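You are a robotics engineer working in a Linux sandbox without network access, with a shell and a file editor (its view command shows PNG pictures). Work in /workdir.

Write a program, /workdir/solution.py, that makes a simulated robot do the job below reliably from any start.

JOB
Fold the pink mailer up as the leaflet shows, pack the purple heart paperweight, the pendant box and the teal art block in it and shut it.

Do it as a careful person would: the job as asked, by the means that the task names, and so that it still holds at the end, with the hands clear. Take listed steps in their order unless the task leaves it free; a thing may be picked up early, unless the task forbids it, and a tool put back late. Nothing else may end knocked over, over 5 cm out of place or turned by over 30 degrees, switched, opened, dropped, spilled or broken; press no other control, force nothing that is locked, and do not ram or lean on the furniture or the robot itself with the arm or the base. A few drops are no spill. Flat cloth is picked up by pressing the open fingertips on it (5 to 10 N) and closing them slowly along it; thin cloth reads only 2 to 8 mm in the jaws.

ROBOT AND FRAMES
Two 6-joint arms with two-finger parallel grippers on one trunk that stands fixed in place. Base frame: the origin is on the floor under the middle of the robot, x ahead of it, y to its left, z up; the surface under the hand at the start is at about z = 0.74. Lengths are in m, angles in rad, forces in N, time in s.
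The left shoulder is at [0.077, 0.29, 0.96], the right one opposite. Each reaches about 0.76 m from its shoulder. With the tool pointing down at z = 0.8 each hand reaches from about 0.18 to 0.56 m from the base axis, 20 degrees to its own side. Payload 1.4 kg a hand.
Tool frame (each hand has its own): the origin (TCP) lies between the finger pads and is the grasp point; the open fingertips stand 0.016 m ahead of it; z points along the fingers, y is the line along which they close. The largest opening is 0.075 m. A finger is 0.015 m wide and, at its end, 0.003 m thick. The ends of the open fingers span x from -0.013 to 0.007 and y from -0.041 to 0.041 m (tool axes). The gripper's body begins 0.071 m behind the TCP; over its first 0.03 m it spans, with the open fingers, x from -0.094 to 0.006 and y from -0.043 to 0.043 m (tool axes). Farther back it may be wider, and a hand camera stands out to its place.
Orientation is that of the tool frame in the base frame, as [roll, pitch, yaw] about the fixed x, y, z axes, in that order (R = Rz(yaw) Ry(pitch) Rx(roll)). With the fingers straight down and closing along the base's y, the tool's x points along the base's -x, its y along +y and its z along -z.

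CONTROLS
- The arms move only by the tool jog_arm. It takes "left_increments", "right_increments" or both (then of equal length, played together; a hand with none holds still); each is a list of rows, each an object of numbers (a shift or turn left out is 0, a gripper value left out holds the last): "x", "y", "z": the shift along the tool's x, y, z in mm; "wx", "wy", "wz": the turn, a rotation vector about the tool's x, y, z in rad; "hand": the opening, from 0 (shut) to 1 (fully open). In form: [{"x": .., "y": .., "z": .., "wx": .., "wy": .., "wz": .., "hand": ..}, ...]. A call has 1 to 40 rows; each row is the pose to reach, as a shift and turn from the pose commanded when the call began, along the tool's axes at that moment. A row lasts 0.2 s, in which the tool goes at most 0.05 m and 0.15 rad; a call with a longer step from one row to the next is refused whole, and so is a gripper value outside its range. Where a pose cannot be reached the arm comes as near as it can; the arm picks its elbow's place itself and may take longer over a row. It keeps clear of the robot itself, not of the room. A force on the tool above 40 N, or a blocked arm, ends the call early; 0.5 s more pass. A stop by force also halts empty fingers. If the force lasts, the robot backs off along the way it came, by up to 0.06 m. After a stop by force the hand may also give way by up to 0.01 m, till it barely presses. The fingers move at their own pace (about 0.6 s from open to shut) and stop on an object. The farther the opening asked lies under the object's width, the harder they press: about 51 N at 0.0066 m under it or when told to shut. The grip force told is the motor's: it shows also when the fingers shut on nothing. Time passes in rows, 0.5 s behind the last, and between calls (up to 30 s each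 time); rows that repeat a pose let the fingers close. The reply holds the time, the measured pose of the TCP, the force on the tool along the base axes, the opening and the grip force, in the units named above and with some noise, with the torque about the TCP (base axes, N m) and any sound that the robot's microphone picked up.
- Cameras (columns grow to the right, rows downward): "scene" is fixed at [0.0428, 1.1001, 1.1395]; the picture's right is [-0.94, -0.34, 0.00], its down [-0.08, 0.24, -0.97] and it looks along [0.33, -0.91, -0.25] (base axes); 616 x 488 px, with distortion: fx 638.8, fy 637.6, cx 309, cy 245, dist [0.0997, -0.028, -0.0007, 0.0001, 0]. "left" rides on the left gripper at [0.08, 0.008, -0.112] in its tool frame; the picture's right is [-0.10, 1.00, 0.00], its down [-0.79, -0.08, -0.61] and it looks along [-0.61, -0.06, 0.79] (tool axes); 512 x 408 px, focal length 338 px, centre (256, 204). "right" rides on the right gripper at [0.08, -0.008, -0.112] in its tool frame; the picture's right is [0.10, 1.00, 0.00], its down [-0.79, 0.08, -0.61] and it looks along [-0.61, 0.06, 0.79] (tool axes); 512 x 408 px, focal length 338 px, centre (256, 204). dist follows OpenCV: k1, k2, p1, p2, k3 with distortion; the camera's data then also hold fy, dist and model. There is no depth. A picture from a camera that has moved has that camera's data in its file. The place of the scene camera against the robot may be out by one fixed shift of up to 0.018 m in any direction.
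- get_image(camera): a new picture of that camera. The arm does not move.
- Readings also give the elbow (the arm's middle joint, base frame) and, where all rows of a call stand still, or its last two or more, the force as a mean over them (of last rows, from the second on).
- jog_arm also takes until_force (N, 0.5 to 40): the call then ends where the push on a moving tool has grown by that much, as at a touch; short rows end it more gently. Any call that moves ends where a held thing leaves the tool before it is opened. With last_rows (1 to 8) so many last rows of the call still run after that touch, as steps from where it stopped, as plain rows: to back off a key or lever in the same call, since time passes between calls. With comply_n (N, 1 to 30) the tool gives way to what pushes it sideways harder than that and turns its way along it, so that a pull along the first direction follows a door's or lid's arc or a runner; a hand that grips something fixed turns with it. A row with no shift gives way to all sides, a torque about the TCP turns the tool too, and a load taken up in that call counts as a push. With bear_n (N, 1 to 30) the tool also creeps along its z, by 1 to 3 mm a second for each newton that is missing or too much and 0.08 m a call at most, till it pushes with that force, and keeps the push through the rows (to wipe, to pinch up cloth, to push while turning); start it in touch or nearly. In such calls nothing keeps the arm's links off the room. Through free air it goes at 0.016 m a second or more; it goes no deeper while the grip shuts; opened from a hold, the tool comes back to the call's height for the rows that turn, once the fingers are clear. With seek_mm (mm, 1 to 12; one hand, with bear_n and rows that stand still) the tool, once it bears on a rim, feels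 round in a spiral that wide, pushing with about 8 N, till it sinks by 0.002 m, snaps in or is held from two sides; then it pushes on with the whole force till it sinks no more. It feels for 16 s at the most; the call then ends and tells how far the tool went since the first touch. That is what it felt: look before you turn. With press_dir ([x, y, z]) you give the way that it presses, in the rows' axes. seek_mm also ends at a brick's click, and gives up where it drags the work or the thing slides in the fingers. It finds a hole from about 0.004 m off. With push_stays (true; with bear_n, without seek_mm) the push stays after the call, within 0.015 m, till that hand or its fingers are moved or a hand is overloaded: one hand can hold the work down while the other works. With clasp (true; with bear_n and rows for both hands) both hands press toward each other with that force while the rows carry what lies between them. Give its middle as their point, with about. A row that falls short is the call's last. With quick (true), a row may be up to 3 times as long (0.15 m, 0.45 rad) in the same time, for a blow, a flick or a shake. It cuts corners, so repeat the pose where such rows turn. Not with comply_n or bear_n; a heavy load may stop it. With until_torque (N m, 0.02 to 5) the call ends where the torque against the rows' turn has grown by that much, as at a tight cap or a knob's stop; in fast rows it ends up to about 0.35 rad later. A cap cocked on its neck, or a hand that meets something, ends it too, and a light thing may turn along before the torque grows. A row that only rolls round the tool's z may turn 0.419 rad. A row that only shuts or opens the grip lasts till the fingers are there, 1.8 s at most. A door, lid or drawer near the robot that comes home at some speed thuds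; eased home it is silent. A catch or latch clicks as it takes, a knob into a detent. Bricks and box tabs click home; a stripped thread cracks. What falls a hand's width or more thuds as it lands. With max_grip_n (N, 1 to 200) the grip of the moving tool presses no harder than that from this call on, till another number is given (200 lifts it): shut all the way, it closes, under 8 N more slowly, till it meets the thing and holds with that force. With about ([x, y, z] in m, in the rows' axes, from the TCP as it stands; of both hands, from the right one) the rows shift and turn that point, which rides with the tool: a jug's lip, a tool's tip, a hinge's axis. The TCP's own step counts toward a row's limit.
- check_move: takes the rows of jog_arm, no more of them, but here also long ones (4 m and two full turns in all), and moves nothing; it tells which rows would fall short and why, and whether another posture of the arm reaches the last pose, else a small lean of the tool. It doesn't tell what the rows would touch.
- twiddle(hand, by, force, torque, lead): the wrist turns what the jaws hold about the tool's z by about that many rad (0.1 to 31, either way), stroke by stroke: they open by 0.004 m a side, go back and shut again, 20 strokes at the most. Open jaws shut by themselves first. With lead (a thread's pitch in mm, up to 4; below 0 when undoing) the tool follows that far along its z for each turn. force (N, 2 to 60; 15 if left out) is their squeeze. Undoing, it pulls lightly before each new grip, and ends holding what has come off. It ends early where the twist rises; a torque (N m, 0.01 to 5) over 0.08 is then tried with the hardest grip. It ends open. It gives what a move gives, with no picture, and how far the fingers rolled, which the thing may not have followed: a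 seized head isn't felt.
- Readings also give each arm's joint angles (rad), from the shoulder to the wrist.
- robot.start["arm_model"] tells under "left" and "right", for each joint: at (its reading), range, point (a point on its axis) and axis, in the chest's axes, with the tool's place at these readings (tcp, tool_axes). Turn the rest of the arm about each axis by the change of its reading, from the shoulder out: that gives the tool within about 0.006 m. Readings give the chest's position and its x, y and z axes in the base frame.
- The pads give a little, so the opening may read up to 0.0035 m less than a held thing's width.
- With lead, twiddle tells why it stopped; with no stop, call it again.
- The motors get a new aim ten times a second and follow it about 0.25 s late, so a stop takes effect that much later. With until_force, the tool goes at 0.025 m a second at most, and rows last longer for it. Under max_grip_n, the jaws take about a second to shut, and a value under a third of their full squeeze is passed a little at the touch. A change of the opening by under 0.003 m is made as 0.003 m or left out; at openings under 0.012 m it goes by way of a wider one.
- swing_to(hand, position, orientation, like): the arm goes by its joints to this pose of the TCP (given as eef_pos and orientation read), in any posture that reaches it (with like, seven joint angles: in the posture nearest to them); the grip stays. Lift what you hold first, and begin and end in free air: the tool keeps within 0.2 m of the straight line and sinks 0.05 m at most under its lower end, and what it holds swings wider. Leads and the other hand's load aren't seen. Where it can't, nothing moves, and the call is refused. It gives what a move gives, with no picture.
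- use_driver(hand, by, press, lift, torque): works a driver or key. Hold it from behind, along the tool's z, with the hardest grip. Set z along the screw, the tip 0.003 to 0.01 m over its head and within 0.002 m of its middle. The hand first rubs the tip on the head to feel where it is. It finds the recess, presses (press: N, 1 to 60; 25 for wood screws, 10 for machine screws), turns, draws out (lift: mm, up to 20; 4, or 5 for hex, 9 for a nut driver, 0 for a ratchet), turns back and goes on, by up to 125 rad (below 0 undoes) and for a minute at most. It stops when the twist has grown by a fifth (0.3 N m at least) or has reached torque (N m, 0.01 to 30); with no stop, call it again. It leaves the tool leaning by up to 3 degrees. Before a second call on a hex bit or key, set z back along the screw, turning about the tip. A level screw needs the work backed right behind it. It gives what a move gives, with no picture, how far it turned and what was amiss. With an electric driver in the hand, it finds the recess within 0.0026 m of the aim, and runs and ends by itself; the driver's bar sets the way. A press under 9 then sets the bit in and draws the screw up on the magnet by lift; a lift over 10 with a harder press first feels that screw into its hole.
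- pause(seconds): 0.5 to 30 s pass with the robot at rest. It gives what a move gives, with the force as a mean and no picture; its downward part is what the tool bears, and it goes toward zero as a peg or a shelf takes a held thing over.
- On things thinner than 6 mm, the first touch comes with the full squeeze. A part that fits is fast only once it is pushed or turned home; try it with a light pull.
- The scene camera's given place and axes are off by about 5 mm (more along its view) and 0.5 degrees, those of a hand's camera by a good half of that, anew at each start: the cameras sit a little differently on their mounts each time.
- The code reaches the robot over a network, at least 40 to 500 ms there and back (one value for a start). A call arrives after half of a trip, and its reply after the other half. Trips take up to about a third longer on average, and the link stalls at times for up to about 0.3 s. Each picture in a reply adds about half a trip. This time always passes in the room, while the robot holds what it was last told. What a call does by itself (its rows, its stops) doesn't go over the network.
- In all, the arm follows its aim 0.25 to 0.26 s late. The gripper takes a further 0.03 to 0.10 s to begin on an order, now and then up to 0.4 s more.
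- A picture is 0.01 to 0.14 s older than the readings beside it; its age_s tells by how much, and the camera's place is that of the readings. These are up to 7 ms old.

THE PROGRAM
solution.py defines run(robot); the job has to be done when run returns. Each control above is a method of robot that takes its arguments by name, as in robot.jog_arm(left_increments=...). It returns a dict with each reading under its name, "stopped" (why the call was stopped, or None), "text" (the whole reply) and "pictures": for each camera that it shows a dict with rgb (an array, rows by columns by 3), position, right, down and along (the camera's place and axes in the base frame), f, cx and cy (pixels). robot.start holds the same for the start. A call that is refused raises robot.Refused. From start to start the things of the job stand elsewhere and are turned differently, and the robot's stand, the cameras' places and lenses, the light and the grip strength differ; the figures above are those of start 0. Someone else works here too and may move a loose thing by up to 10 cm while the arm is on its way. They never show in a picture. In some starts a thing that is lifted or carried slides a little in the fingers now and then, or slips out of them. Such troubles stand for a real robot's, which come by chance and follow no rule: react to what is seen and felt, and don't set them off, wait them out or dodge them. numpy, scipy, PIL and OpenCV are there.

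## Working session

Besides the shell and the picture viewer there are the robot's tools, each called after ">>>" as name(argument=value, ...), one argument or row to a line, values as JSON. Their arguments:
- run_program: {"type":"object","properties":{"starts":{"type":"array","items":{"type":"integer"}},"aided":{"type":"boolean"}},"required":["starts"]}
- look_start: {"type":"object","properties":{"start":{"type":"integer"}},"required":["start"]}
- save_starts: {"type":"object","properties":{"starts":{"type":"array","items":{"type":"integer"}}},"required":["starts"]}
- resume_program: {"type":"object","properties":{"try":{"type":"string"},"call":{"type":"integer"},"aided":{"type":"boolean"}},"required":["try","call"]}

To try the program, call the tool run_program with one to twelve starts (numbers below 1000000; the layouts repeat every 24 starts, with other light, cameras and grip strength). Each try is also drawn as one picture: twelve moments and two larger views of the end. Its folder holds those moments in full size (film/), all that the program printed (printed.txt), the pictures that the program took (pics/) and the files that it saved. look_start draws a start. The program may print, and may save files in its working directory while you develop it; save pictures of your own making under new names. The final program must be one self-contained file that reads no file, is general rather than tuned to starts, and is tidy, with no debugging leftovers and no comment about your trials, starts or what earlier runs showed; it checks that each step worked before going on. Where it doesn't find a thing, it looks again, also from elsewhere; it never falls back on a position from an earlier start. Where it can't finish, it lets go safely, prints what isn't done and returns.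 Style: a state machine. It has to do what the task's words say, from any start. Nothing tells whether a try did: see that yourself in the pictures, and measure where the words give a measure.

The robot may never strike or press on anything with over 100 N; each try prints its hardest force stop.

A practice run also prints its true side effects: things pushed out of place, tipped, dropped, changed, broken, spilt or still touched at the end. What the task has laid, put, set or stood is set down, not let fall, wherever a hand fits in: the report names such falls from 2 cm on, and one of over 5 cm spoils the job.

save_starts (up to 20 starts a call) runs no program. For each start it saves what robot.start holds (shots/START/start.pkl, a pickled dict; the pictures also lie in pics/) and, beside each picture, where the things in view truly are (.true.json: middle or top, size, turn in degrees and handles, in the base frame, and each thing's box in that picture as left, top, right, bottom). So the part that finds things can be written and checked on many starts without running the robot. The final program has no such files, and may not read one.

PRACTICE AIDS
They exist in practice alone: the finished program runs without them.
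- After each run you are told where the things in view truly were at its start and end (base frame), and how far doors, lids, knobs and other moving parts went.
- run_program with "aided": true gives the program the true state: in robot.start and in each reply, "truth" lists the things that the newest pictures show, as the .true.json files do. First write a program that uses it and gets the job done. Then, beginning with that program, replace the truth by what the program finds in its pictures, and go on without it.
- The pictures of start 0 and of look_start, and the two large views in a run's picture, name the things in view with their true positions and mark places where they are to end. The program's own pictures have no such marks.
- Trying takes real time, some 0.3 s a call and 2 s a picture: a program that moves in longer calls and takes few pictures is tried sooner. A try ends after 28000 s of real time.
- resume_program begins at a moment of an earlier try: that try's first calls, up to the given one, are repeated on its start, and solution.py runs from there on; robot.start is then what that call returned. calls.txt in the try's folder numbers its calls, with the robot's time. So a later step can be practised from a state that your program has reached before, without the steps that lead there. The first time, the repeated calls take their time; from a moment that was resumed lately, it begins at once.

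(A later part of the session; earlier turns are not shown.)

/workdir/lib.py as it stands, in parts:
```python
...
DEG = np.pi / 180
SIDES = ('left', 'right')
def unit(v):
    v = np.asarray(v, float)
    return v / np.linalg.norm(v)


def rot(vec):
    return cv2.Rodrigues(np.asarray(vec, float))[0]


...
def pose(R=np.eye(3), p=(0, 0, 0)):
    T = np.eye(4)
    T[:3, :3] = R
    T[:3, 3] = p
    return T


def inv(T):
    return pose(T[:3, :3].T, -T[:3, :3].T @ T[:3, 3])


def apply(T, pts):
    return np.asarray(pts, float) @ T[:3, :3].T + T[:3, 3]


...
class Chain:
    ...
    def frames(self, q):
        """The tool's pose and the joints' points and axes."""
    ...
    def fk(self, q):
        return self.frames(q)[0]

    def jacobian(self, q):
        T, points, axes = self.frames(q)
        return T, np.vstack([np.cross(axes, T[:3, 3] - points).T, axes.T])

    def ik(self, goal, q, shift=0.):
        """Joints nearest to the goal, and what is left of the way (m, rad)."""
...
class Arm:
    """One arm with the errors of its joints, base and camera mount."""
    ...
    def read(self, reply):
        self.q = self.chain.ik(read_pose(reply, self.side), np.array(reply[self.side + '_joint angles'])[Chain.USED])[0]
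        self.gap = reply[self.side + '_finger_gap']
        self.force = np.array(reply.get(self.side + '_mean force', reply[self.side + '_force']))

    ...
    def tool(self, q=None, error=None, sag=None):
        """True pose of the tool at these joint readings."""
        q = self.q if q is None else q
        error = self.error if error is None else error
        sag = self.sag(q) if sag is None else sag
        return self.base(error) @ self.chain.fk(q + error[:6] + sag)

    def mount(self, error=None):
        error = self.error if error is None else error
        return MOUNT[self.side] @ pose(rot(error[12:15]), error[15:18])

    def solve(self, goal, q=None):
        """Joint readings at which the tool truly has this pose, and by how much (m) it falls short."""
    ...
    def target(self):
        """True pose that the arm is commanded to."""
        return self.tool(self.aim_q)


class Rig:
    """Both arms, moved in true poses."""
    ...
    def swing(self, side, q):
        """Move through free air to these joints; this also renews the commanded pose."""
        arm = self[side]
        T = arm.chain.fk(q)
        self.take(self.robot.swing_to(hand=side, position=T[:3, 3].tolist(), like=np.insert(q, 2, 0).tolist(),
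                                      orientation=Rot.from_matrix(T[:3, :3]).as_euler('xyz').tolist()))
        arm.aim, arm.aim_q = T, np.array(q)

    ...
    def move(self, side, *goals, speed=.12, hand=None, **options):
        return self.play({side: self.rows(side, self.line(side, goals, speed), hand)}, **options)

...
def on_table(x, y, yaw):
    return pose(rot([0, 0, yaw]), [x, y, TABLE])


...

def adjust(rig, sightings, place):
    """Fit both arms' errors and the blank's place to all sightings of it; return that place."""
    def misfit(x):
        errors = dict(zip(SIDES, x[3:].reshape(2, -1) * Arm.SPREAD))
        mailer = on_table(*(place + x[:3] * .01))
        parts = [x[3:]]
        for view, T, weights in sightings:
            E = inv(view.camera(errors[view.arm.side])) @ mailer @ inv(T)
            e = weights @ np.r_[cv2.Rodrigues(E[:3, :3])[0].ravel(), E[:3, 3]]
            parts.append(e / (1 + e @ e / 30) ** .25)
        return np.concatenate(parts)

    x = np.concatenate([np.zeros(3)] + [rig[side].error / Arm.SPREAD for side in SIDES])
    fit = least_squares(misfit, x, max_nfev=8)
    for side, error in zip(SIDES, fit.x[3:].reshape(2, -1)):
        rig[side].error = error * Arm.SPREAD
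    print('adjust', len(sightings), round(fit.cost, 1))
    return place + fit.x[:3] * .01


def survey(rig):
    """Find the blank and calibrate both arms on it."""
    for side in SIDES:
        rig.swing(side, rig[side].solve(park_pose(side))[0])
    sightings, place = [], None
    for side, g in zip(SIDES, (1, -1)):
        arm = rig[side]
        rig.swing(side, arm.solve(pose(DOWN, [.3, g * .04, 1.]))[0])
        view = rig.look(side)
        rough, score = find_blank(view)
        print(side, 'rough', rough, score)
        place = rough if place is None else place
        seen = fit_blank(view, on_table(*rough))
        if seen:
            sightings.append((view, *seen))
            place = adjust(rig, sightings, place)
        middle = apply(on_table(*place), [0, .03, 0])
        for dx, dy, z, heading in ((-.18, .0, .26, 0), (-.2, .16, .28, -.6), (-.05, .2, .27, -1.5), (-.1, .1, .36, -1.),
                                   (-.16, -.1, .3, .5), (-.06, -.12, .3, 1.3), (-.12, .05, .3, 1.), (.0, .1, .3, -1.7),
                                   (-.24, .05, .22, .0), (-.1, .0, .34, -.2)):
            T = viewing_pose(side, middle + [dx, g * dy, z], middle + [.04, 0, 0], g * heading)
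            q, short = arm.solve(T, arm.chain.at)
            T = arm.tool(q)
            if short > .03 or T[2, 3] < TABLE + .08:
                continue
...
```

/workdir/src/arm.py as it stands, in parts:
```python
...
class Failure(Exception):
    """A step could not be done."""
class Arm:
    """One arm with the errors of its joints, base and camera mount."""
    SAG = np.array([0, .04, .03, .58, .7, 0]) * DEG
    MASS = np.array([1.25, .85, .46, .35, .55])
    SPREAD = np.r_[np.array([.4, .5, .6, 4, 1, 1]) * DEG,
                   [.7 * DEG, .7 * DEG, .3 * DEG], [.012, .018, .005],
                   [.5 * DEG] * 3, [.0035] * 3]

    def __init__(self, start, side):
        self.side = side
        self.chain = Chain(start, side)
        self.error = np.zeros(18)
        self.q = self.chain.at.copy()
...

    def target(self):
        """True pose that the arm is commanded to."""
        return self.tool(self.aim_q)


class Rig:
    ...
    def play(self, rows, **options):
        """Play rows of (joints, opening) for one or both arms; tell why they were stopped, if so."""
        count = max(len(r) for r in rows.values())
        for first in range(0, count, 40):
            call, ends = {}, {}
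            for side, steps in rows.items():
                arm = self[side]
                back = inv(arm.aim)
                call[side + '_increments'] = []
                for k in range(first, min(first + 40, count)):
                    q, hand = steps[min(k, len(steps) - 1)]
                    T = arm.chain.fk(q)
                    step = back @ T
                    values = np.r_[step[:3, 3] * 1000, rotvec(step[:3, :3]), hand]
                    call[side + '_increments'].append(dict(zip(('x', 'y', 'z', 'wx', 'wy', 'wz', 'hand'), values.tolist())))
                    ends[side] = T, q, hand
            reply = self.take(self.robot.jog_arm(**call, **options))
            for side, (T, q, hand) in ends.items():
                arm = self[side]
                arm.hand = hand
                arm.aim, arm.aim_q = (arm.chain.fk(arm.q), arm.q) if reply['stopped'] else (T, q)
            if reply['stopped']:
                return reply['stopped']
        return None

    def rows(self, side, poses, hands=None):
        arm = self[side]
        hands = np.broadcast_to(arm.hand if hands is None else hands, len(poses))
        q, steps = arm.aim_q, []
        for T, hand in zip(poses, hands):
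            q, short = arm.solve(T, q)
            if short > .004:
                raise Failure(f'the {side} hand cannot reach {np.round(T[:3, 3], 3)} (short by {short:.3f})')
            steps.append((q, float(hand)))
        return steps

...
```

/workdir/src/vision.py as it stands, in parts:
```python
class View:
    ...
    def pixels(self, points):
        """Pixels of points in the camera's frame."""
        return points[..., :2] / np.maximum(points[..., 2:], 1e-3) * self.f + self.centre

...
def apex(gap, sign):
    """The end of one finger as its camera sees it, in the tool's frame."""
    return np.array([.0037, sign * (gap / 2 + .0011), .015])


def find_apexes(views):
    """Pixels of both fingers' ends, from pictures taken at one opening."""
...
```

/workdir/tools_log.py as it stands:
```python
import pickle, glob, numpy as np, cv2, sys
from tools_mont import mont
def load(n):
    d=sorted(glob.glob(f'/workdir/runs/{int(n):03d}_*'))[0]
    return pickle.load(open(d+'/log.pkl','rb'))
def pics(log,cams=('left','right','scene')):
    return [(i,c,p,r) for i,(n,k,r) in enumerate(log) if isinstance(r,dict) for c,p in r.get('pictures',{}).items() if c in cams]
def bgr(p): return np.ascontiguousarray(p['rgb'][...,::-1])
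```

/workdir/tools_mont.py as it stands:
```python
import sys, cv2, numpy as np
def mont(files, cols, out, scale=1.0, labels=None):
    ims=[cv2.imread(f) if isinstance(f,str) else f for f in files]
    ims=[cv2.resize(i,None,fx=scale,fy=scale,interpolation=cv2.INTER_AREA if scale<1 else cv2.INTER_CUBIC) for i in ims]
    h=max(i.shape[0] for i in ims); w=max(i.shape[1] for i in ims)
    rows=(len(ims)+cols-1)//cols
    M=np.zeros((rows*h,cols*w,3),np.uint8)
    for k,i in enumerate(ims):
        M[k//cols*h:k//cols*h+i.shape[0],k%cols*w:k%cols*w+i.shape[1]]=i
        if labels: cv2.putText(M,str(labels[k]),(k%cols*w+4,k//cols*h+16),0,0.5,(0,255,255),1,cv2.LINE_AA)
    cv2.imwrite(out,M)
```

```bash
cd /workdir; python3 - <<'E'
s=open('src/vision.py').read()
s=s.replace("np.array([.0037, sign * (gap / 2 + .0011), .015])","np.array([.0045, sign * (gap / 2 + .0013), .016])")
open('src/vision.py','w').write(s)
s=open('src/calib.py').read()
s=s.replace("def adjust(rig, sightings, place):","def adjust(rig, sightings, place, apexes=()):")
s=s.replace("""        return np.concatenate(parts)
""","""        for view, pixels in apexes:
            tips = apply(inv(view.arm.mount(errors[view.arm.side])), [apex(view.gap, 1), apex(view.gap, -1)])
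            e = (view.pixels(tips) - pixels).ravel() / .4
            parts.append(e / (1 + e @ e / 100) ** .25)
        return np.concatenate(parts)
""")
s=s.replace("sightings, place = [], None","sightings, apexes, place = [], [], None")
s=s.replace("""        place = adjust(rig, sightings, place)
        rig.swing(side, arm.solve(park""","""        views = [view for view, _, _ in sightings if view.arm is arm]
        apexes.append((views[0], find_apexes(views)))
        place = adjust(rig, sightings, place, apexes)
        rig.swing(side, arm.solve(park""")
s=s.replace("place = adjust(rig, sightings, place)\n        middle","place = adjust(rig, sightings, place, apexes)\n        middle")
open('src/calib.py','w').write(s)
E
cat > src/dev0.py <<'E'


import pickle, base64
np.set_printoptions(precision=1, suppress=True, linewidth=200)
SHORT = {'front wall': 'F', 'back wall': 'B', 'lid': 'lid', 'tuck flap': 'tuck', 'left front ear': 'feL', 'right front ear': 'feR', 'left back ear': 'beL', 'right back ear': 'beR',
         'left outer wall': 'oL', 'right outer wall': 'oR', 'left wall top': 'tL', 'right wall top': 'tR', 'left inner wall': 'iL', 'right inner wall': 'iR', 'left lid wing': 'wL', 'right lid wing': 'wR'}
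class Log:
    def __init__(self, robot, base=0):
        self.r = robot; self.start = robot.start; self.Refused = robot.Refused; self.log = [('start', {}, robot.start)]; self.n = base; self.last = robot.start; self.marks = {}
    def __getattr__(self, name):
        def call(**k):
            self.n += 1
            r = getattr(self.r, name)(**k); self.log.append((name, k, r)); self.last = r; r['n'] = self.n
            for line in r['text'].split('\n'):
                if 'sound' in line or 'heard' in line: print('   SOUND', self.n, line)
            if r['stopped']: print('   STOP', self.n, r['stopped'])
            return r
        return call
    def save(self):
        pickle.dump(self.log, open('log.pkl', 'wb')); pickle.dump(self.marks, open('marks.pkl', 'wb'))

def mark(rig, name, **state):
    r = rig.robot
    r.marks[name] = dict(n=r.n, start={k: v for k, v in r.start.items() if k not in ('pictures', 'truth')},
                         arms={s: dict(error=a.error, aim=a.aim, aim_q=a.aim_q, hand=a.hand, q=a.q, gap=a.gap, force=a.force) for s, a in rig.arms.items()}, state=pickle.loads(pickle.dumps(state)))
    print('MARK', name, r.n)

def restore(robot):
    m = pickle.loads(base64.b64decode(RESUME)); robot = Log(robot, m['n']); robot.start = m['start']; rig = Rig(robot)
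    for s in SIDES: rig[s].__dict__.update(m['arms'][s])
    return rig, m['state']

def truth(rig):
    T = {t['name']: t for t in rig.robot.last.get('truth', [])}
    a = ' '.join(f"{SHORT[n[12:]]}={t['now']:.0f}" for n, t in sorted(T.items()) if 'now' in t and abs(t['now']) > .6)
    m = T.get('pink mailer')
    return a + (f" M={m['centre']},{m['yaw']},t{m['tilt']}" if m else '')

def tell(rig, M, tag='', sides=SIDES, cams=()):
    for c in cams:
        rig.robot.get_image(camera=c); rig.robot.log[-1][1]['tag'] = tag
    s = ''
    for side in sides:
        a = rig[side]; T = inv(M) @ a.tool(); C = inv(M) @ a.target()
        s += f" {side[0]}:{apply(T, [.002, 0, .016]) * 1e3} d{(apply(T, [0, 0, .016]) - apply(C, [0, 0, .016])) * 1e3} F{M[:3, :3].T @ a.force} g{a.gap * 1e3:.1f}"
    print(rig.robot.n, tag, s, truth(rig))
E
cat > build.py <<'E'
#!/usr/bin/env python3
# build.py exp [run mark]
import sys, glob, pickle, base64, os
parts=[p for p in ['kin','arm','card','vision','calib','hand'] if os.path.exists(f'/workdir/src/{p}.py')]
s=''.join(open(f'/workdir/src/{p}.py').read() for p in parts)
open('/workdir/lib.py','w').write(s)
s+=open('/workdir/src/dev0.py').read()
if len(sys.argv)>2:
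    d=sorted(glob.glob(f'/workdir/runs/{int(sys.argv[2]):03d}_*'))[0]; m=pickle.load(open(d+'/marks.pkl','rb'))[sys.argv[3]]
    s+=f"\nRESUME = {base64.b64encode(pickle.dumps(m))!r}\n"; print('resume',os.path.basename(d),m['n'])
else: s+="\nRESUME = None\n"
s+=open(f'/workdir/src/{sys.argv[1]}.py').read()
compile(s,'solution.py','exec'); open('/workdir/solution.py','w').write(s)
E
cat > src/hand.py <<'E'


def mm(*values):
    return np.array(values, float) / 1000


def hand_pose(point, pointing, closing, on=(.002, 0, .016)):
    """Tool pose whose fingers point and close as given, with the tool's point `on` at `point`."""
    z = unit(pointing)
    y = unit(np.asarray(closing, float) - z * (z @ closing))
    R = np.array([np.cross(y, z), y, z]).T
    return pose(R, np.asarray(point) - R @ on)


def lean(towards, degrees):
    """The direction that leans from straight down towards a level direction."""
    return np.cos(degrees * DEG) * np.array([0, 0, -1.]) + np.sin(degrees * DEG) * unit([*towards[:2], 0])
E
cat > src/e1.py <<'E'
def run(robot):
    if RESUME: rig, st = restore(robot); place = st['place']
    else:
        rig = Rig(Log(robot)); place, S = survey(rig); print(place * [1e3, 1e3, 1 / DEG], [rig[s].error / Arm.SPREAD for s in SIDES]); mark(rig, 'cal', place=place)
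    M = on_table(*place)
    try:
        H = lambda z: M @ hand_pose(mm(50, 0, z), lean([-1, 0], 15), [-1, 0, 0])
        rig.move('right', H(80), hand=0); rig.move('right', H(12))
        for z in (7, 5, 3, 1, -1, -3, -5):
            rig.move('right', H(z), speed=.02); tell(rig, M, f'z{z}', ['right'])
        gap = .02
        G = lambda y, z, tilt=45: M @ hand_pose(mm(-45, y, z), lean([0, 1], tilt), [0, 1, 0], on=(.002, -gap / 2 - .002, .016))
        rig.move('left', G(-122, 60), hand=gap / .075); rig.move('left', G(-122, 8))
        for z in (4, 2, 0, -2):
            rig.move('left', G(-122, z), speed=.02); tell(rig, M, f'z{z}', ['left'])
        tell(rig, M, 'down', cams=['left', 'scene'])
        mark(rig, 'down', place=place)
        for y in (-116, -112, -109, -106):
            rig.move('left', G(y, -1), speed=.02); tell(rig, M, f'y{y}', ['left'])
        tell(rig, M, 'in', cams=['left', 'scene'])
        for y, z in ((-105, 3), (-104, 7), (-102, 12), (-97, 18), (-90, 25)):
            rig.move('left', G(y, z), speed=.02); tell(rig, M, f'y{y} z{z}', ['left'], ['left', 'scene'])
    finally:
        rig.robot.save()
E
cat > show.py <<'E'
# show.py run cam[,cam] [first last step] [scale cols]
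from tools_log import *
L=load(sys.argv[1]); cams=sys.argv[2].split(','); a=[float(x) for x in sys.argv[3:]]+[0,9999,1,.75,4][len(sys.argv)-3:]
P=[p for p in pics(L,cams) if a[0]<=p[3].get('n',0)<=a[1] and p[0]>0][::int(a[2])]
mont([bgr(p[2]) for p in P],int(a[4]),'tmp/m1.png',a[3],[f"{p[3].get('n')} {L[p[0]][1].get('tag','')}" for p in P]); print(len(P))
E
./py build.py e1
```

```text
(no output)
```

>>> run_program(
  starts=[4],
  aided=true,
)

```text
start 4: the program ran to its end; ended at 84 s after 76 calls; force stops 0; side effects: mailer is still touched; picture: runs/007_start4/film.png
truly, at the start (base frame, m): pink mailer middle [0.383, -0.062, 0.741], turned -97.0 degrees; purple heart paperweight middle [0.485, 0.204, 0.748], turned 97.0 degrees; pink mailer inside top [0.387, -0.062, 0.743], turned -97.0 degrees; pendant box middle [0.628, 0.203, 0.748], turned -27.0 degrees; teal art block middle [0.348, -0.322, 0.748], turned -87.0 degrees; pink mailer right wall top middle [0.364, -0.21, 0.741], turned to -0.0 degrees (shut 90.0, open 0.0); pink mailer right inner wall middle [0.36, -0.241, 0.741], turned to -0.0 degrees (shut 90.0, open 0.0); pink mailer right outer wall middle [0.368, -0.178, 0.741], turned to -0.0 degrees (shut 90.0, open 0.0); gold paste cup middle [0.31, 0.49, 0.768], turned -40.0 degrees; pink mailer right back ear middle [0.448, -0.178, 0.741], turned to 0.0 degrees (shut 90.0, open 0.0); pink mailer right front ear middle [0.291, -0.158, 0.741], turned to -0.0 degrees (shut 90.0, open 0.0); small riser cup middle [0.31, 0.575, 0.76], turned -90.0 degrees; small riser cup middle [0.393, 0.49, 0.76], turned -20.0 degrees; pink mailer right lid wing middle [0.529, -0.179, 0.741], turned to 0.0 degrees (shut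 90.0, open 0.0); pink mailer back wall middle [0.463, -0.072, 0.741], turned to -0.0 degrees (shut 90.0, open 0.0); silver paste cup middle [0.393, 0.575, 0.768], turned 10.0 degrees
truly, at the end (base frame, m): pink mailer middle [0.383, -0.061, 0.741], turned -97.0 degrees; purple heart paperweight middle [0.485, 0.204, 0.748], turned 97.0 degrees; pink mailer inside top [0.387, -0.061, 0.743], turned -97.0 degrees; teal art block middle [0.348, -0.322, 0.748], turned -87.0 degrees; pink mailer right outer wall middle [0.368, -0.177, 0.741], turned to 0.0 degrees (shut 90.0, open 0.0); pink mailer left front ear middle [0.318, 0.056, 0.742], turned to -0.0 degrees (shut 90.0, open 0.0); pink mailer right back ear middle [0.447, -0.178, 0.742], turned to 0.0 degrees (shut 90.0, open 0.0); pink mailer right wall top middle [0.363, -0.209, 0.742], turned to -0.0 degrees (shut 90.0, open 0.0); pink mailer right front ear middle [0.291, -0.157, 0.742], turned to 0.0 degrees (shut 90.0, open 0.0); pink mailer front wall middle [0.303, -0.051, 0.742], turned to 0.0 degrees (shut 90.0, open 0.0); pink mailer back wall middle [0.463, -0.071, 0.741], turned to 0.0 degrees (shut 90.0, open 0.0); pink mailer right inner wall middle [0.359, -0.241, 0.742], turned to -0.0 degrees (shut 90.0, open 0.0); pink mailer left outer wall middle [0.398, 0.056, 0.741], turned to 0.0 degrees (shut 90.0, open 0.0); pink mailer left wall top middle [0.402, 0.088, 0.742], turned to -0.0 degrees (shut 90.0, open 0.0); pink mailer right lid wing middle [0.529, -0.179, 0.741], turned to 0.0 degrees (shut 90.0, open 0.0); pink mailer lid middle [0.541, -0.081, 0.742], turned to -0.0 degrees (shut 90.0, open 0.0)
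truly, parts that move: pink mailer right wall top turns from 90 (shut) to 0 (open) degrees: -0 at the start, -0 to -0 on the way, -0 at the end; pink mailer right inner wall turns from 90 (shut) to 0 (open) degrees: -0 at the start, -0 to -0 on the way, -0 at the end; pink mailer right outer wall turns from 90 (shut) to 0 (open) degrees: -0 at the start, -0 to -0 on the way, 0 at the end; pink mailer right back ear turns from 90 (shut) to 0 (open) degrees: 0 at the start, 0 to 0 on the way, 0 at the end; pink mailer right front ear turns from 90 (shut) to 0 (open) degrees: -0 at the start, -0 to -0 on the way, 0 at the end; pink mailer right lid wing turns from 90 (shut) to 0 (open) degrees: 0 at the start, 0 to 0 on the way, 0 at the end; pink mailer back wall turns from 90 (shut) to 0 (open) degrees: -0 at the start, -0 to -0 on the way, 0 at the end; pink mailer front wall turns from 90 (shut) to 0 (open) degrees: 0 at the start, 0 to 0 on the way, 0 at the end
.4] g0.0  M=[0.383, -0.062, 0.741],-97.0,t0
42 z5  r:[51.4 -0.   5.7] d[ 1.4 -0.   0.7] F[ 1.5 -0.8  0.1] g0.0  M=[0.383, -0.062, 0.741],-97.0,t0
43 z3  r:[51.2 -0.1  4.3] d[ 1.2 -0.1  1.3] F[0.5 0.1 0.8] g0.0  M=[0.383, -0.062, 0.741],-97.0,t0
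44 z1  r:[51.4 -0.   3.9] d[ 1.4 -0.   2.9] F[ 2.2 -0.7  5.4] g0.0  M=[0.383, -0.062, 0.741],-97.0,t0
45 z-1  r:[50.8 -0.6  3.4] d[ 0.8 -0.6  4.4] F[ 1.8 -0.2  8.6] g0.0  M=[0.383, -0.062, 0.741],-97.0,t0
46 z-3  r:[50.8 -0.8  3. ] d[ 0.8 -0.8  6. ] F[ 3.3 -0.4 13.6] g0.0  M=[0.383, -0.062, 0.741],-97.0,t0
47 z-5  r:[50.8 -0.9  2.5] d[ 0.8 -0.9  7.5] F[ 5.2 -0.2 17.2] g0.0  M=[0.383, -0.061, 0.741],-97.0,t0
50 z4  l:[ -60.6 -117.9   41.6] d[-15.6  -4.2  29.2] F[-0.7  0.6  0.3] g20.3  M=[0.383, -0.061, 0.741],-97.0,t0
51 z2  l:[ -60.6 -117.9   41.5] d[-15.6  -4.2  31.1] F[-0.7 -0.5  1.3] g20.3  M=[0.383, -0.061, 0.741],-97.0,t0
52 z0  l:[ -60.7 -117.9   41.5] d[-15.7  -4.2  33.1] F[-0.3 -0.   0.2] g20.3  M=[0.383, -0.061, 0.741],-97.0,t0
53 z-2  l:[ -60.7 -117.9   41.5] d[-15.7  -4.2  35.1] F[-0.2  1.1  0.8] g20.3  M=[0.383, -0.061, 0.741],-97.0,t0
55 down  l:[ -60.7 -117.9   41.5] d[-15.7  -4.2  35.1] F[-0.2  1.1  0.8] g20.3 r:[50.6 -1.   2.6] d[ 0.6 -1.   7.6] F[ 4.   0.3 17.1] g0.0  M=[0.383, -0.061, 0.741],-97.0,t0
MARK down 55
56 y-116  l:[ -61.8 -111.9   42.2] d[-16.8  -4.2  34.7] F[-1.5 -0.8 -0.7] g20.3  M=[0.383, -0.061, 0.741],-97.0,t0
57 y-112  l:[ -62.1 -107.3   42.9] d[-17.1  -3.7  35.5] F[-1.4  0.1  0.4] g20.3  M=[0.383, -0.061, 0.741],-97.0,t0
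58 y-109  l:[ -62.3 -103.7   42.9] d[-17.3  -3.   35.5] F[-1.1 -0.   1.2] g20.3  M=[0.383, -0.061, 0.741],-97.0,t0
59 y-106  l:[ -62.4 -101.5   42.8] d[-17.4  -3.8  35.4] F[-1.  -0.7  1. ] g20.3  M=[0.383, -0.061, 0.741],-97.0,t0
61 in  l:[ -62.4 -101.5   42.8] d[-17.4  -3.8  35.4] F[-1.  -0.7  1. ] g20.3 r:[50.5 -1.1  2.6] d[ 0.5 -1.   7.5] F[ 5.5  1.  17. ] g0.0  M=[0.383, -0.061, 0.741],-97.0,t0
64 y-105 z3  l:[-62.3 -99.7  45.6] d[-17.3  -3.   34.2] F[ 0.5 -0.1 -1.2] g20.3  M=[0.383, -0.061, 0.741],-97.0,t0
67 y-104 z7  l:[-62.5 -98.   49.1] d[-17.5  -2.3  33.7] F[ 0.1  0.1 -0.6] g20.3  M=[0.383, -0.061, 0.741],-97.0,t0
70 y-102 z12  l:[-61.9 -96.2  54.4] d[-16.9  -2.5  34. ] F[ 0.3 -1.1 -1.7] g20.3  M=[0.383, -0.061, 0.741],-97.0,t0
73 y-97 z18  l:[-63.2 -91.7  59.6] d[-18.2  -3.   33.2] F[ 0.4  0.  -1.6] g20.3  M=[0.383, -0.061, 0.741],-97.0,t0
76 y-90 z25  l:[-63.8 -84.7  66.8] d[-18.8  -3.   33.4] F[ 0.8  0.2 -0.2] g20.3  M=[0.383, -0.061, 0.741],-97.0,t0
```

```bash
cd /workdir; head -8 runs/007_start4/printed.txt; ./py -c "
from tools_log import *
L=load(7)
for n,k,r in L[46:52]: print(r.get('n'),n,[l for l in r['text'].split('\n') if not l.startswith(('left_','right_','chest','clock'))])
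"; ./py show.py 7 left,scene 53 56 1 1.2 2
```

```text
left rough [ 0.4 -0.1  4.5] 1.0758151568073722
adjust 1 0.3
adjust 8 42.8
right rough [ 0.4 -0.1  4.7] 1.0774463444441162
adjust 9 47.6
adjust 17 87.1
[390.2 -61.7 262.8] [array([-1.3,  0.8, -0.2, -0. , -1.7,  3.3,  0.7, -1.1,  1. ,  0.5,  0.2,  0.4,  0. , -0.3, -0.2,  0. ,  0.2, -0.2]), array([-1.1, -0.1,  0.6, -0.9, -2.8,  2. , -0.1, -1.1, -0.8, -0.5, -0.2,  0.6, -0.8,  0.5, -0.3,  0.5,  0.1,  1. ])]
MARK cal 38
46 jog_arm ["right joints allow a turn about the tool's z of: [1.571, -2.618]"]
47 jog_arm ["right joints allow a turn about the tool's z of: [1.571, -2.618]"]
48 jog_arm ["left hand out of reach, approached as far as the arm can: row 17 (row 17: the arm would meet the robot's body; short by 0.018 m and 0.087 rad)", "left joints allow a turn about the tool's z of: [0.0, -0.873]"]
49 jog_arm ["left hand out of reach, approached as far as the arm can: row 3 (row 3: the arm would meet the robot's body; short by 0.019 m and 0.0 rad)", "left joints allow a turn about the tool's z of: [0.0, -0.349]"]
50 jog_arm ["left hand out of reach, approached as far as the arm can: row 2 (row 2: the arm would meet the robot's body; short by 0.004 m and 0.0 rad)", "left joints allow a turn about the tool's z of: [0.0, -0.349]"]
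51 jog_arm ["left joints allow a turn about the tool's z of: [0.0, -0.349]"]
2
```

View /workdir/tmp/m1.png

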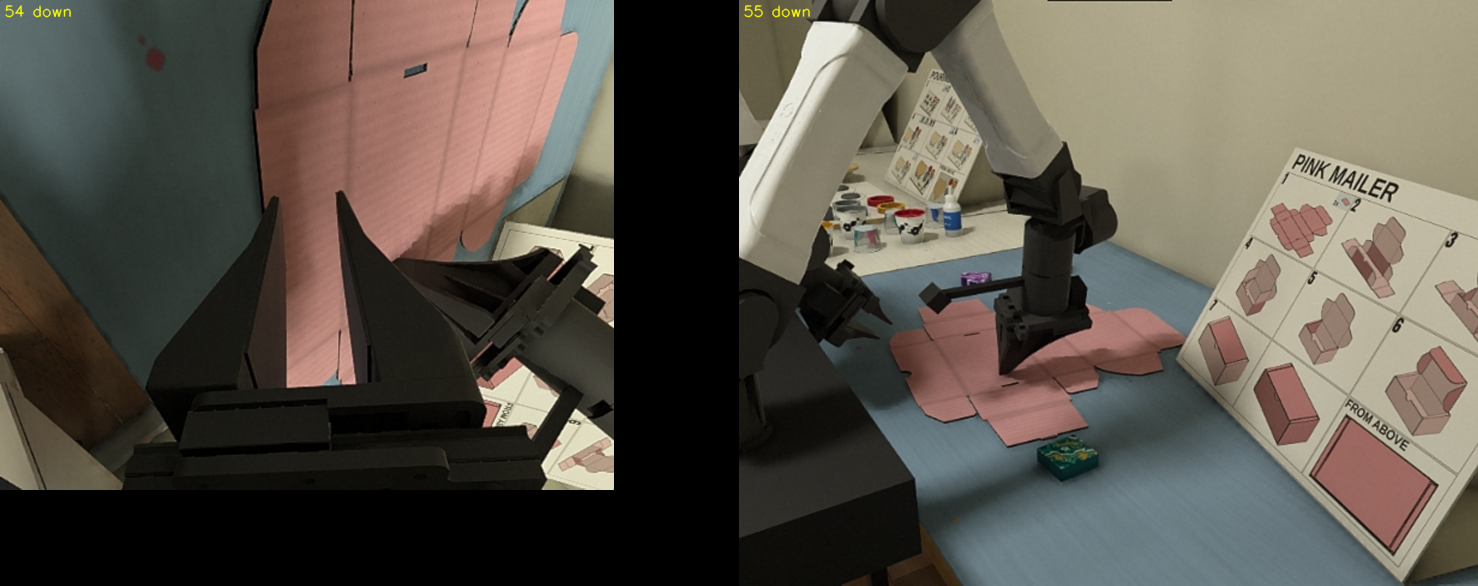

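```bash
cd /workdir; python3 - <<'E'
s=open('src/arm.py').read()
s=s.replace("np.array([.4, .5, .6, 4, 1, 1])","np.array([.5, .5, .6, 4, 1.8, 1.8])")
s=s.replace("""            for side, (T, q, hand) in ends.items():
                arm = self[side]
                arm.hand = hand
                arm.aim, arm.aim_q = (arm.chain.fk(arm.q), arm.q) if reply['stopped'] else (T, q)
""","""            short = [line for line in reply['text'].splitlines() if 'out of reach' in line]
            for side, (T, q, hand) in ends.items():
                arm = self[side]
                arm.hand = hand
                arm.aim, arm.aim_q = (arm.chain.fk(arm.q), arm.q) if reply['stopped'] or short else (T, q)
            if short:
                raise Failure(short[0])
""")
open('src/arm.py','w').write(s)
s=open('src/dev0.py').read()
s=s.replace("""f" M={m['centre']},{m['yaw']},t{m['tilt']}" if m""","""f" M={[round(v * 1000) for v in m['centre']]},{m['yaw']:.0f},t{m['tilt']:.0f}" if m""")
open('src/dev0.py','w').write(s)
E
cat > src/e1.py <<'E'
def run(robot):
    rig, st = restore(robot); place = st['place']
    M = on_table(*place)
    try:
        H = lambda z: M @ hand_pose(mm(20, -10, z), lean([-1, 0], 25), [-1, 0, 0])
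        rig.move('right', H(80), hand=0); rig.move('right', H(12)); rig.move('right', H(0), speed=.02)
        gap = .02
        G = lambda x, z, tilt=45, y=-78: M @ hand_pose(mm(x, y, z), lean([1, 0], tilt), [-1, 0, 0], on=(.002, gap / 2 + .002, .016))
        rig.move('left', G(-142, 60), hand=gap / .075); rig.move('left', G(-142, 8))
        for z in (2, 0, -2):
            rig.move('left', G(-142, z), speed=.02); tell(rig, M, f'z{z}', ['left'])
        tell(rig, M, 'down', cams=['left', 'scene'])
        mark(rig, 'down', place=place)
        for x in (-136, -132, -129, -126):
            rig.move('left', G(x, -1), speed=.02); tell(rig, M, f'x{x}', ['left'])
        tell(rig, M, 'in', ['left'], cams=['left', 'scene'])
        for x, z in ((-125, 3), (-123, 7), (-120, 12), (-112, 18), (-100, 22), (-85, 25)):
            rig.move('left', G(x, z), speed=.02); tell(rig, M, f'x{x} z{z}', ['left'], ['left', 'scene'])
    finally:
        rig.robot.save()
E
./py build.py e1 7 cal
```

```text
resume 007_start4 38
```

>>> resume_program(
  try="007_start4",
  call=38,
  aided=true,
)

```text
start 4: the program ran to its end; ended at 80 s after 34 calls; force stops 0; side effects: mailer is still touched; mailer left front ear is still touched; picture: runs/008_start4/film.png
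truly, at the start (base frame, m): pink mailer middle [0.383, -0.062, 0.741], turned -97.0 degrees; purple heart paperweight middle [0.485, 0.204, 0.748], turned 97.0 degrees; pink mailer inside top [0.387, -0.062, 0.743], turned -97.0 degrees; pendant box middle [0.628, 0.203, 0.748], turned -27.0 degrees; teal art block middle [0.348, -0.322, 0.748], turned -87.0 degrees; pink mailer right wall top middle [0.364, -0.21, 0.741], turned to -0.0 degrees (shut 90.0, open 0.0); pink mailer right inner wall middle [0.36, -0.241, 0.741], turned to -0.0 degrees (shut 90.0, open 0.0); pink mailer right outer wall middle [0.368, -0.178, 0.741], turned to -0.0 degrees (shut 90.0, open 0.0); gold paste cup middle [0.31, 0.49, 0.768], turned -40.0 degrees; pink mailer right back ear middle [0.448, -0.178, 0.741], turned to 0.0 degrees (shut 90.0, open 0.0); pink mailer right front ear middle [0.291, -0.158, 0.741], turned to -0.0 degrees (shut 90.0, open 0.0); small riser cup middle [0.31, 0.575, 0.76], turned -90.0 degrees; small riser cup middle [0.393, 0.49, 0.76], turned -20.0 degrees; pink mailer right lid wing middle [0.529, -0.179, 0.741], turned to 0.0 degrees (shut 90.0, open 0.0); pink mailer back wall middle [0.463, -0.072, 0.741], turned to -0.0 degrees (shut 90.0, open 0.0); silver paste cup middle [0.393, 0.575, 0.768], turned 10.0 degrees
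truly, at the end (base frame, m): pink mailer middle [0.382, -0.076, 0.741], turned -88.0 degrees; purple heart paperweight middle [0.485, 0.204, 0.748], turned 97.0 degrees; pink mailer inside top [0.386, -0.075, 0.743], turned -88.0 degrees; pendant box middle [0.628, 0.203, 0.748], turned -27.0 degrees; teal art block middle [0.348, -0.322, 0.748], turned -87.0 degrees; pink mailer left front ear middle [0.3, 0.029, 0.745], turned to 10.1 degrees (shut 90.0, open 0.0); pink mailer front wall middle [0.302, -0.078, 0.742], turned to 0.1 degrees (shut 90.0, open 0.0); pink mailer left outer wall middle [0.379, 0.042, 0.742], turned to 0.3 degrees (shut 90.0, open 0.0); pink mailer left wall top middle [0.377, 0.074, 0.742], turned to 0.0 degrees (shut 90.0, open 0.0); pink mailer left inner wall middle [0.376, 0.106, 0.742], turned to 0.0 degrees (shut 90.0, open 0.0); pink mailer back wall middle [0.463, -0.073, 0.741], turned to 0.0 degrees (shut 90.0, open 0.0); pink mailer right outer wall middle [0.386, -0.193, 0.742], turned to 0.1 degrees (shut 90.0, open 0.0); pink mailer right front ear middle [0.307, -0.185, 0.742], turned to 0.1 degrees (shut 90.0, open 0.0); pink mailer right back ear middle [0.465, -0.18, 0.742], turned to 0.0 degrees (shut 90.0, open 0.0); pink mailer right wall top middle [0.387, -0.225, 0.742], turned to -0.0 degrees (shut 90.0, open 0.0); pink mailer left back ear middle [0.458, 0.034, 0.742], turned to 0.0 degrees (shut 90.0, open 0.0)
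truly, parts that move: pink mailer right wall top turns from 90 (shut) to 0 (open) degrees: -0 at the start, -0 to -0 on the way, -0 at the end; pink mailer right inner wall turns from 90 (shut) to 0 (open) degrees: -0 at the start, -0 to -0 on the way, -0 at the end; pink mailer right outer wall turns from 90 (shut) to 0 (open) degrees: -0 at the start, -0 to 0.2 on the way, 0.1 at the end; pink mailer right back ear turns from 90 (shut) to 0 (open) degrees: 0 at the start, 0 to 0 on the way, 0 at the end; pink mailer right front ear turns from 90 (shut) to 0 (open) degrees: -0 at the start, -0 to 0.1 on the way, 0.1 at the end; pink mailer right lid wing turns from 90 (shut) to 0 (open) degrees: 0 at the start, 0 to 0 on the way, 0 at the end; pink mailer back wall turns from 90 (shut) to 0 (open) degrees: -0 at the start, -0 to -0 on the way, 0 at the end; pink mailer front wall turns from 90 (shut) to 0 (open) degrees: 0 at the start, 0 to 0.1 on the way, 0.1 at the end
44 z2  l:[-134.3  -78.2   10.8] d[-0.7 -0.2  0.3] F[-0.3 -0.   0.4] g20.3  M=[383, -61, 741],-97,t0
45 z0  l:[-134.1  -78.1    8.6] d[-0.6 -0.1  0.1] F[-0.3 -1.6  1.7] g20.3  M=[383, -61, 741],-97,t0
46 z-2  l:[-133.3  -78.9    8.5] d[ 0.3 -0.9  2. ] F[-2.4 -0.5  3.8] g20.3  M=[383, -61, 741],-97,t0
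48 down  l:[-133.3  -78.9    8.5] d[ 0.3 -0.9  2. ] F[-2.4 -0.5  3.8] g20.3 r:[ 19.8 -10.5   3.9] d[-0.2 -0.5  3.9] F[ 3.3 -0.6  7.4] g0.0  M=[383, -61, 741],-97,t0
MARK down 48
49 x-136  l:[-127.9  -78.     8.7] d[-0.4 -0.   1.2] F[-1.5 -0.5  0.1] g20.3  M=[383, -61, 741],-97,t0
50 x-132  l:[-125.9  -78.3    8.6] d[-2.4 -0.3  1.1] F[-5.7  0.6  4.6] g20.3  M=[383, -61, 741],-97,t0
51 x-129  l:[-124.8  -78.3    8.7] d[-4.3 -0.3  1.2] F[-12.9   1.5   9.6] g20.5  M=[383, -61, 741],-97,t0
52 x-126  l:[-124.   -78.6    8.2] d[-6.4 -0.6  0.7] F[-15.9   0.4  13.6] g20.5  M=[383, -61, 741],-97,t0
54 in  l:[-124.   -78.6    8.2] d[-6.4 -0.6  0.7] F[-15.9   0.4  13.6] g20.5  M=[383, -61, 741],-97,t0
57 x-125 z3  l:[-121.7  -80.4    9.1] d[-5.2 -2.4 -2.4] F[-6.1  0.9  3.3] g20.5  M=[381, -62, 741],-96,t0
60 x-123 z7  l:[-121.1  -80.     9.4] d[-6.5 -2.  -6.1] F[-4.9  0.8 -1. ] g20.8  M=[381, -62, 741],-95,t0
63 x-120 z12  l:[-120.4  -79.1   12.3] d[-8.9 -1.1 -8.1] F[-6.   0.6 -0.7] g20.8 feL=3 M=[381, -62, 741],-95,t0
66 x-112 z18  l:[-116.   -81.4   15.4] d[-12.5  -3.4 -11.1] F[-6.9 -1.8  0.3] g20.8 feL=7 M=[381, -64, 741],-94,t0
69 x-100 z22  l:[-108.1  -84.9   16.5] d[-16.6  -6.9 -14. ] F[-9.  -1.5  0.2] g20.8 feL=8 M=[381, -68, 741],-92,t0
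72 x-85 z25  l:[-96.  -90.1  17.6] d[-19.5 -12.1 -15.9] F[-11.8  -3.1   0.6] g21.1 feL=10 M=[382, -75, 741],-88,t0
```

```bash
cd /workdir; cat > src/e1.py <<'E'
def run(robot):
    rig, st = restore(robot); place = st['place']
    M = on_table(*place)
    try:
        gap = .02
        G = lambda x, z, tilt=45, y=-78: M @ hand_pose(mm(x, y, z), lean([1, 0], tilt), [-1, 0, 0], on=(.002, gap / 2 + .002, .016))
        A = lambda a, r: G(-85 - r * np.cos(a * DEG), 1.5 + r * np.sin(a * DEG))
        rig.robot.get_image(camera='left')
        rig.move('left', G(-133, 0), speed=.02); tell(rig, M, 'in', ['left'])
        for a in (4, 8, 14, 20, 30, 40):
            rig.move('left', A(a, 47.5), speed=.02); tell(rig, M, f'a{a}', ['left'])
        tell(rig, M, 'up', [], ['left', 'scene'])
        rig.move('left', A(38, 60), speed=.02); tell(rig, M, 'off', ['left'], ['left', 'scene'])
        mark(rig, 'up', place=place)
        rig.robot.pause(seconds=5); tell(rig, M, 'wait', [], ['left'])
    finally:
        rig.robot.save()
E
./py build.py e1 8 down
```

```text
resume 008_start4 48
```

>>> resume_program(
  try="008_start4",
  call=48,
  aided=true,
)

```text
start 4: the program ran to its end; ended at 80 s after 15 calls; force stops 0; side effects: mailer is still touched; picture: runs/009_start4/film.png
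truly, at the start (base frame, m): pink mailer middle [0.383, -0.062, 0.741], turned -97.0 degrees; purple heart paperweight middle [0.485, 0.204, 0.748], turned 97.0 degrees; pink mailer inside top [0.387, -0.062, 0.743], turned -97.0 degrees; pendant box middle [0.628, 0.203, 0.748], turned -27.0 degrees; teal art block middle [0.348, -0.322, 0.748], turned -87.0 degrees; pink mailer right wall top middle [0.364, -0.21, 0.741], turned to -0.0 degrees (shut 90.0, open 0.0); pink mailer right inner wall middle [0.36, -0.241, 0.741], turned to -0.0 degrees (shut 90.0, open 0.0); pink mailer right outer wall middle [0.368, -0.178, 0.741], turned to -0.0 degrees (shut 90.0, open 0.0); gold paste cup middle [0.31, 0.49, 0.768], turned -40.0 degrees; pink mailer right back ear middle [0.448, -0.178, 0.741], turned to 0.0 degrees (shut 90.0, open 0.0); pink mailer right front ear middle [0.291, -0.158, 0.741], turned to -0.0 degrees (shut 90.0, open 0.0); small riser cup middle [0.31, 0.575, 0.76], turned -90.0 degrees; small riser cup middle [0.393, 0.49, 0.76], turned -20.0 degrees; pink mailer right lid wing middle [0.529, -0.179, 0.741], turned to 0.0 degrees (shut 90.0, open 0.0); pink mailer back wall middle [0.463, -0.072, 0.741], turned to -0.0 degrees (shut 90.0, open 0.0); silver paste cup middle [0.393, 0.575, 0.768], turned 10.0 degrees
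truly, at the end (base frame, m): pink mailer middle [0.383, -0.06, 0.741], turned -97.0 degrees; purple heart paperweight middle [0.485, 0.204, 0.748], turned 97.0 degrees; pink mailer inside top [0.387, -0.061, 0.743], turned -97.0 degrees; pendant box middle [0.628, 0.203, 0.748], turned -27.0 degrees; teal art block middle [0.348, -0.322, 0.748], turned -87.0 degrees; pink mailer left front ear middle [0.318, 0.056, 0.742], turned to 0.0 degrees (shut 90.0, open 0.0); pink mailer front wall middle [0.303, -0.05, 0.742], turned to 0.0 degrees (shut 90.0, open 0.0); pink mailer right outer wall middle [0.368, -0.177, 0.741], turned to 0.0 degrees (shut 90.0, open 0.0); pink mailer left outer wall middle [0.398, 0.056, 0.741], turned to 0.0 degrees (shut 90.0, open 0.0); pink mailer back wall middle [0.463, -0.071, 0.741], turned to 0.0 degrees (shut 90.0, open 0.0); pink mailer left wall top middle [0.402, 0.088, 0.742], turned to -0.0 degrees (shut 90.0, open 0.0); pink mailer left inner wall middle [0.406, 0.12, 0.742], turned to -0.0 degrees (shut 90.0, open 0.0); pink mailer right front ear middle [0.291, -0.157, 0.742], turned to 0.0 degrees (shut 90.0, open 0.0); pink mailer right back ear middle [0.447, -0.177, 0.741], turned to 0.0 degrees (shut 90.0, open 0.0); pink mailer right wall top middle [0.364, -0.209, 0.742], turned to -0.0 degrees (shut 90.0, open 0.0); pink mailer right inner wall middle [0.359, -0.24, 0.742], turned to -0.0 degrees (shut 90.0, open 0.0)
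truly, parts that move: pink mailer right wall top turns from 90 (shut) to 0 (open) degrees: -0 at the start, -0 to -0 on the way, -0 at the end; pink mailer right inner wall turns from 90 (shut) to 0 (open) degrees: -0 at the start, -0 to -0 on the way, -0 at the end; pink mailer right outer wall turns from 90 (shut) to 0 (open) degrees: -0 at the start, -0 to -0 on the way, 0 at the end; pink mailer right back ear turns from 90 (shut) to 0 (open) degrees: 0 at the start, 0 to 0 on the way, 0 at the end; pink mailer right front ear turns from 90 (shut) to 0 (open) degrees: -0 at the start, -0 to -0 on the way, 0 at the end; pink mailer right lid wing turns from 90 (shut) to 0 (open) degrees: 0 at the start, 0 to 0 on the way, 0 at the end; pink mailer back wall turns from 90 (shut) to 0 (open) degrees: -0 at the start, -0 to -0 on the way, 0 at the end; pink mailer left inner wall turns from 90 (shut) to 0 (open) degrees: -0 at the start, -0 to -0 on the way, -0 at the end
50 in  l:[-126.4  -78.7    9.1] d[-1.8 -0.7  0.6] F[-3.   0.7  2.2] g20.3  M=[383, -61, 741],-97,t0
51 a4  l:[-126.1  -78.4   11.1] d[-2.2 -0.4 -2.2] F[-1.2  0.1 -1.1] g20.5 feL=2 M=[383, -61, 741],-97,t0
52 a8  l:[-125.9  -78.6   14.3] d[-2.3 -0.6 -2.3] F[-1.   0.9 -1.6] g20.5 feL=6 M=[383, -61, 741],-97,t0
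53 a14  l:[-125.2  -78.6   17.8] d[-2.6 -0.5 -3.7] F[-1.3  0.4 -1.7] g20.5 feL=10 M=[383, -61, 741],-97,t0
54 a20  l:[-123.7  -78.6   22. ] d[-2.6 -0.6 -4.2] F[ 1.   0.3 -1.5] g20.3  M=[383, -60, 741],-97,t0
55 a30  l:[-119.3  -77.3   31.3] d[-1.6  0.7 -2.4] F[ 0.8  0.8 -1.2] g20.3  M=[383, -60, 741],-97,t0
56 a40  l:[-113.9  -78.2   37.9] d[-1.  -0.2 -2.6] F[0.4 0.3 0.1] g20.3  M=[383, -60, 741],-97,t0
58 up   M=[383, -60, 741],-97,t0
61 off  l:[-124.   -77.5   44.9] d[-0.2  0.5 -2. ] F[ 0.4  0.3 -2.1] g20.3  M=[383, -60, 741],-97,t0
MARK up 61
63 wait   M=[383, -60, 741],-97,t0
```

```bash
cd /workdir; cat > tmp/stiff.py <<'E'
from tools_log import *
from lib import *
np.set_printoptions(precision=3,suppress=True,linewidth=200)
m=pickle.load(open('runs/007_start4/marks.pkl','rb'))['cal']; A={s:Arm(m['start'],s) for s in SIDES}; aim={s:m['arms'][s]['aim'] for s in SIDES}
X=[];Y=[]
for n,k,r in load(8)[1:]:
    if n!='jog_arm': continue
    for s in SIDES:
        if s+'_increments' in k:
            w=k[s+'_increments'][-1]; aim[s]=aim[s]@pose(rot([w['wx'],w['wy'],w['wz']]),mm(w['x'],w['y'],w['z']))
        a=A[s]; a.read(r); qc=a.chain.ik(aim[s],a.q)[0]; T,J=a.chain.jacobian(a.q)
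        X.append(a.q-qc); Y.append(J.T@np.r_[r[s+'_force'],r[s+'_wrist_torque']])
X=np.array(X);Y=np.array(Y)
for j in range(6): k=X[:,j]@Y[:,j]/(X[:,j]@X[:,j]); print(j,k,np.std(Y[:,j]-k*X[:,j]),np.abs(X[:,j]).max())
E
./py tmp/stiff.py
```

```text
0 326.1538126694986 0.3540251480889842 0.0146888170106933
1 277.5578687503294 0.7661730799450515 0.009787114555009246
2 175.12113396324855 0.6453579345013605 0.006325683341077859
3 15.877854207232918 0.15461052335838738 0.0956912209306996
4 13.851800585233287 0.19200881357384308 0.08711425259469818
5 9.021233718089563 0.044704062604948996 0.03341730560948586
```

```bash
cd /workdir; python3 - <<'E'
s=open('src/arm.py').read()
s=s.replace("""    SPREAD =""","""    STIFFNESS = np.array([300., 280., 200., 16., 14., 9.])
    SPREAD =""",1)
s=s.replace('''    def target(self):''','''    def give(self, q, push):
        """How far the joints give way when the fingertips push with this force."""
        T, points, axes = self.chain.frames(q)
        return np.cross(axes, apply(T, [0, 0, .016]) - points) @ push / self.STIFFNESS

    def felt(self):
        """The force with which the fingertips push, from how far the joints have given way."""
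        A = np.array([self.give(self.q, f) for f in np.eye(3)]).T
        weights = np.array([3, 3, 3, 1, 1, 1.])
        return np.linalg.lstsq(A * weights[:, None], (self.aim_q - self.q) * weights, rcond=None)[0]

    def target(self):''')
s=s.replace("""    def rows(self, side, poses, hands=None):
        arm = self[side]
""","""    def rows(self, side, poses, hands=None, pushes=(0, 0, 0)):
        arm = self[side]
        pushes = np.broadcast_to(pushes, (len(poses), 3))
""").replace("for T, hand in zip(poses, hands):","for T, hand, push in zip(poses, hands, pushes):").replace("steps.append((q, float(hand)))","steps.append((q + arm.give(q, push), float(hand)))")
open('src/arm.py','w').write(s)
s=open('src/dev0.py').read()
s=s.replace(" d{(apply(T, [0, 0, .016]) - apply(C, [0, 0, .016])) * 1e3} F{M[:3, :3].T @ a.force}"," d{(apply(T, [0, 0, .016]) - apply(C, [0, 0, .016])) * 1e3} P{M[:3, :3].T @ a.felt()}")
s=s.replace("{apply(T, [.002, 0, .016]) * 1e3}","{apply(T, on) * 1e3}").replace("sides=SIDES, cams=()):","sides=SIDES, cams=(), on=(.002, 0, .016)):")
open('src/dev0.py','w').write(s)
E
cat > src/e1.py <<'E'
def run(robot):
    rig, st = restore(robot); place = st['place']
    M = on_table(*place)
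    try:
        gap = .02; on = (.002, gap / 2 + .002, .016)
        G = lambda x, z, tilt=45, y=-78: M @ hand_pose(mm(x, y, z), lean([1, 0], tilt), [-1, 0, 0], on=on)
        A = lambda a, r: G(-85 - r * np.cos(a * DEG), 1.5 + r * np.sin(a * DEG))
        F = lambda a, fi, fp: M[:3, :3] @ (fi * np.array([np.cos(a * DEG), 0, -np.sin(a * DEG)]) + fp * np.array([np.sin(a * DEG), 0, np.cos(a * DEG)]))
        def arc(a0, a1, r, fi, fp):
            aa = np.linspace(a0, a1, int(abs(a1 - a0) / 3) + 2)[1:]
            rig.play({'left': rig.rows('left', [A(a, r) for a in aa], None, [F(a, fi, fp) for a in aa])})
        rig.robot.get_image(camera='left')
        rig.move('left', G(-133, 0), speed=.02); tell(rig, M, 'in', ['left'], on=on)
        a0 = -1
        for a in (-1, 5, 10, 20, 30, 40, 50, 60):
            arc(a0, a, 49, 3, .5); a0 = a; tell(rig, M, f'a{a}', ['left'], on=on)
        tell(rig, M, 'up', [], ['left', 'scene'])
        mark(rig, 'up', place=place)
        arc(60, 60, 60, 0, 0); tell(rig, M, 'off', ['left'], ['left', 'scene'], on=on)
        rig.robot.pause(seconds=5); tell(rig, M, 'wait', [], ['left'])
    finally:
        rig.robot.save()
E
./py build.py e1 8 down
```

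```text
resume 008_start4 48
```

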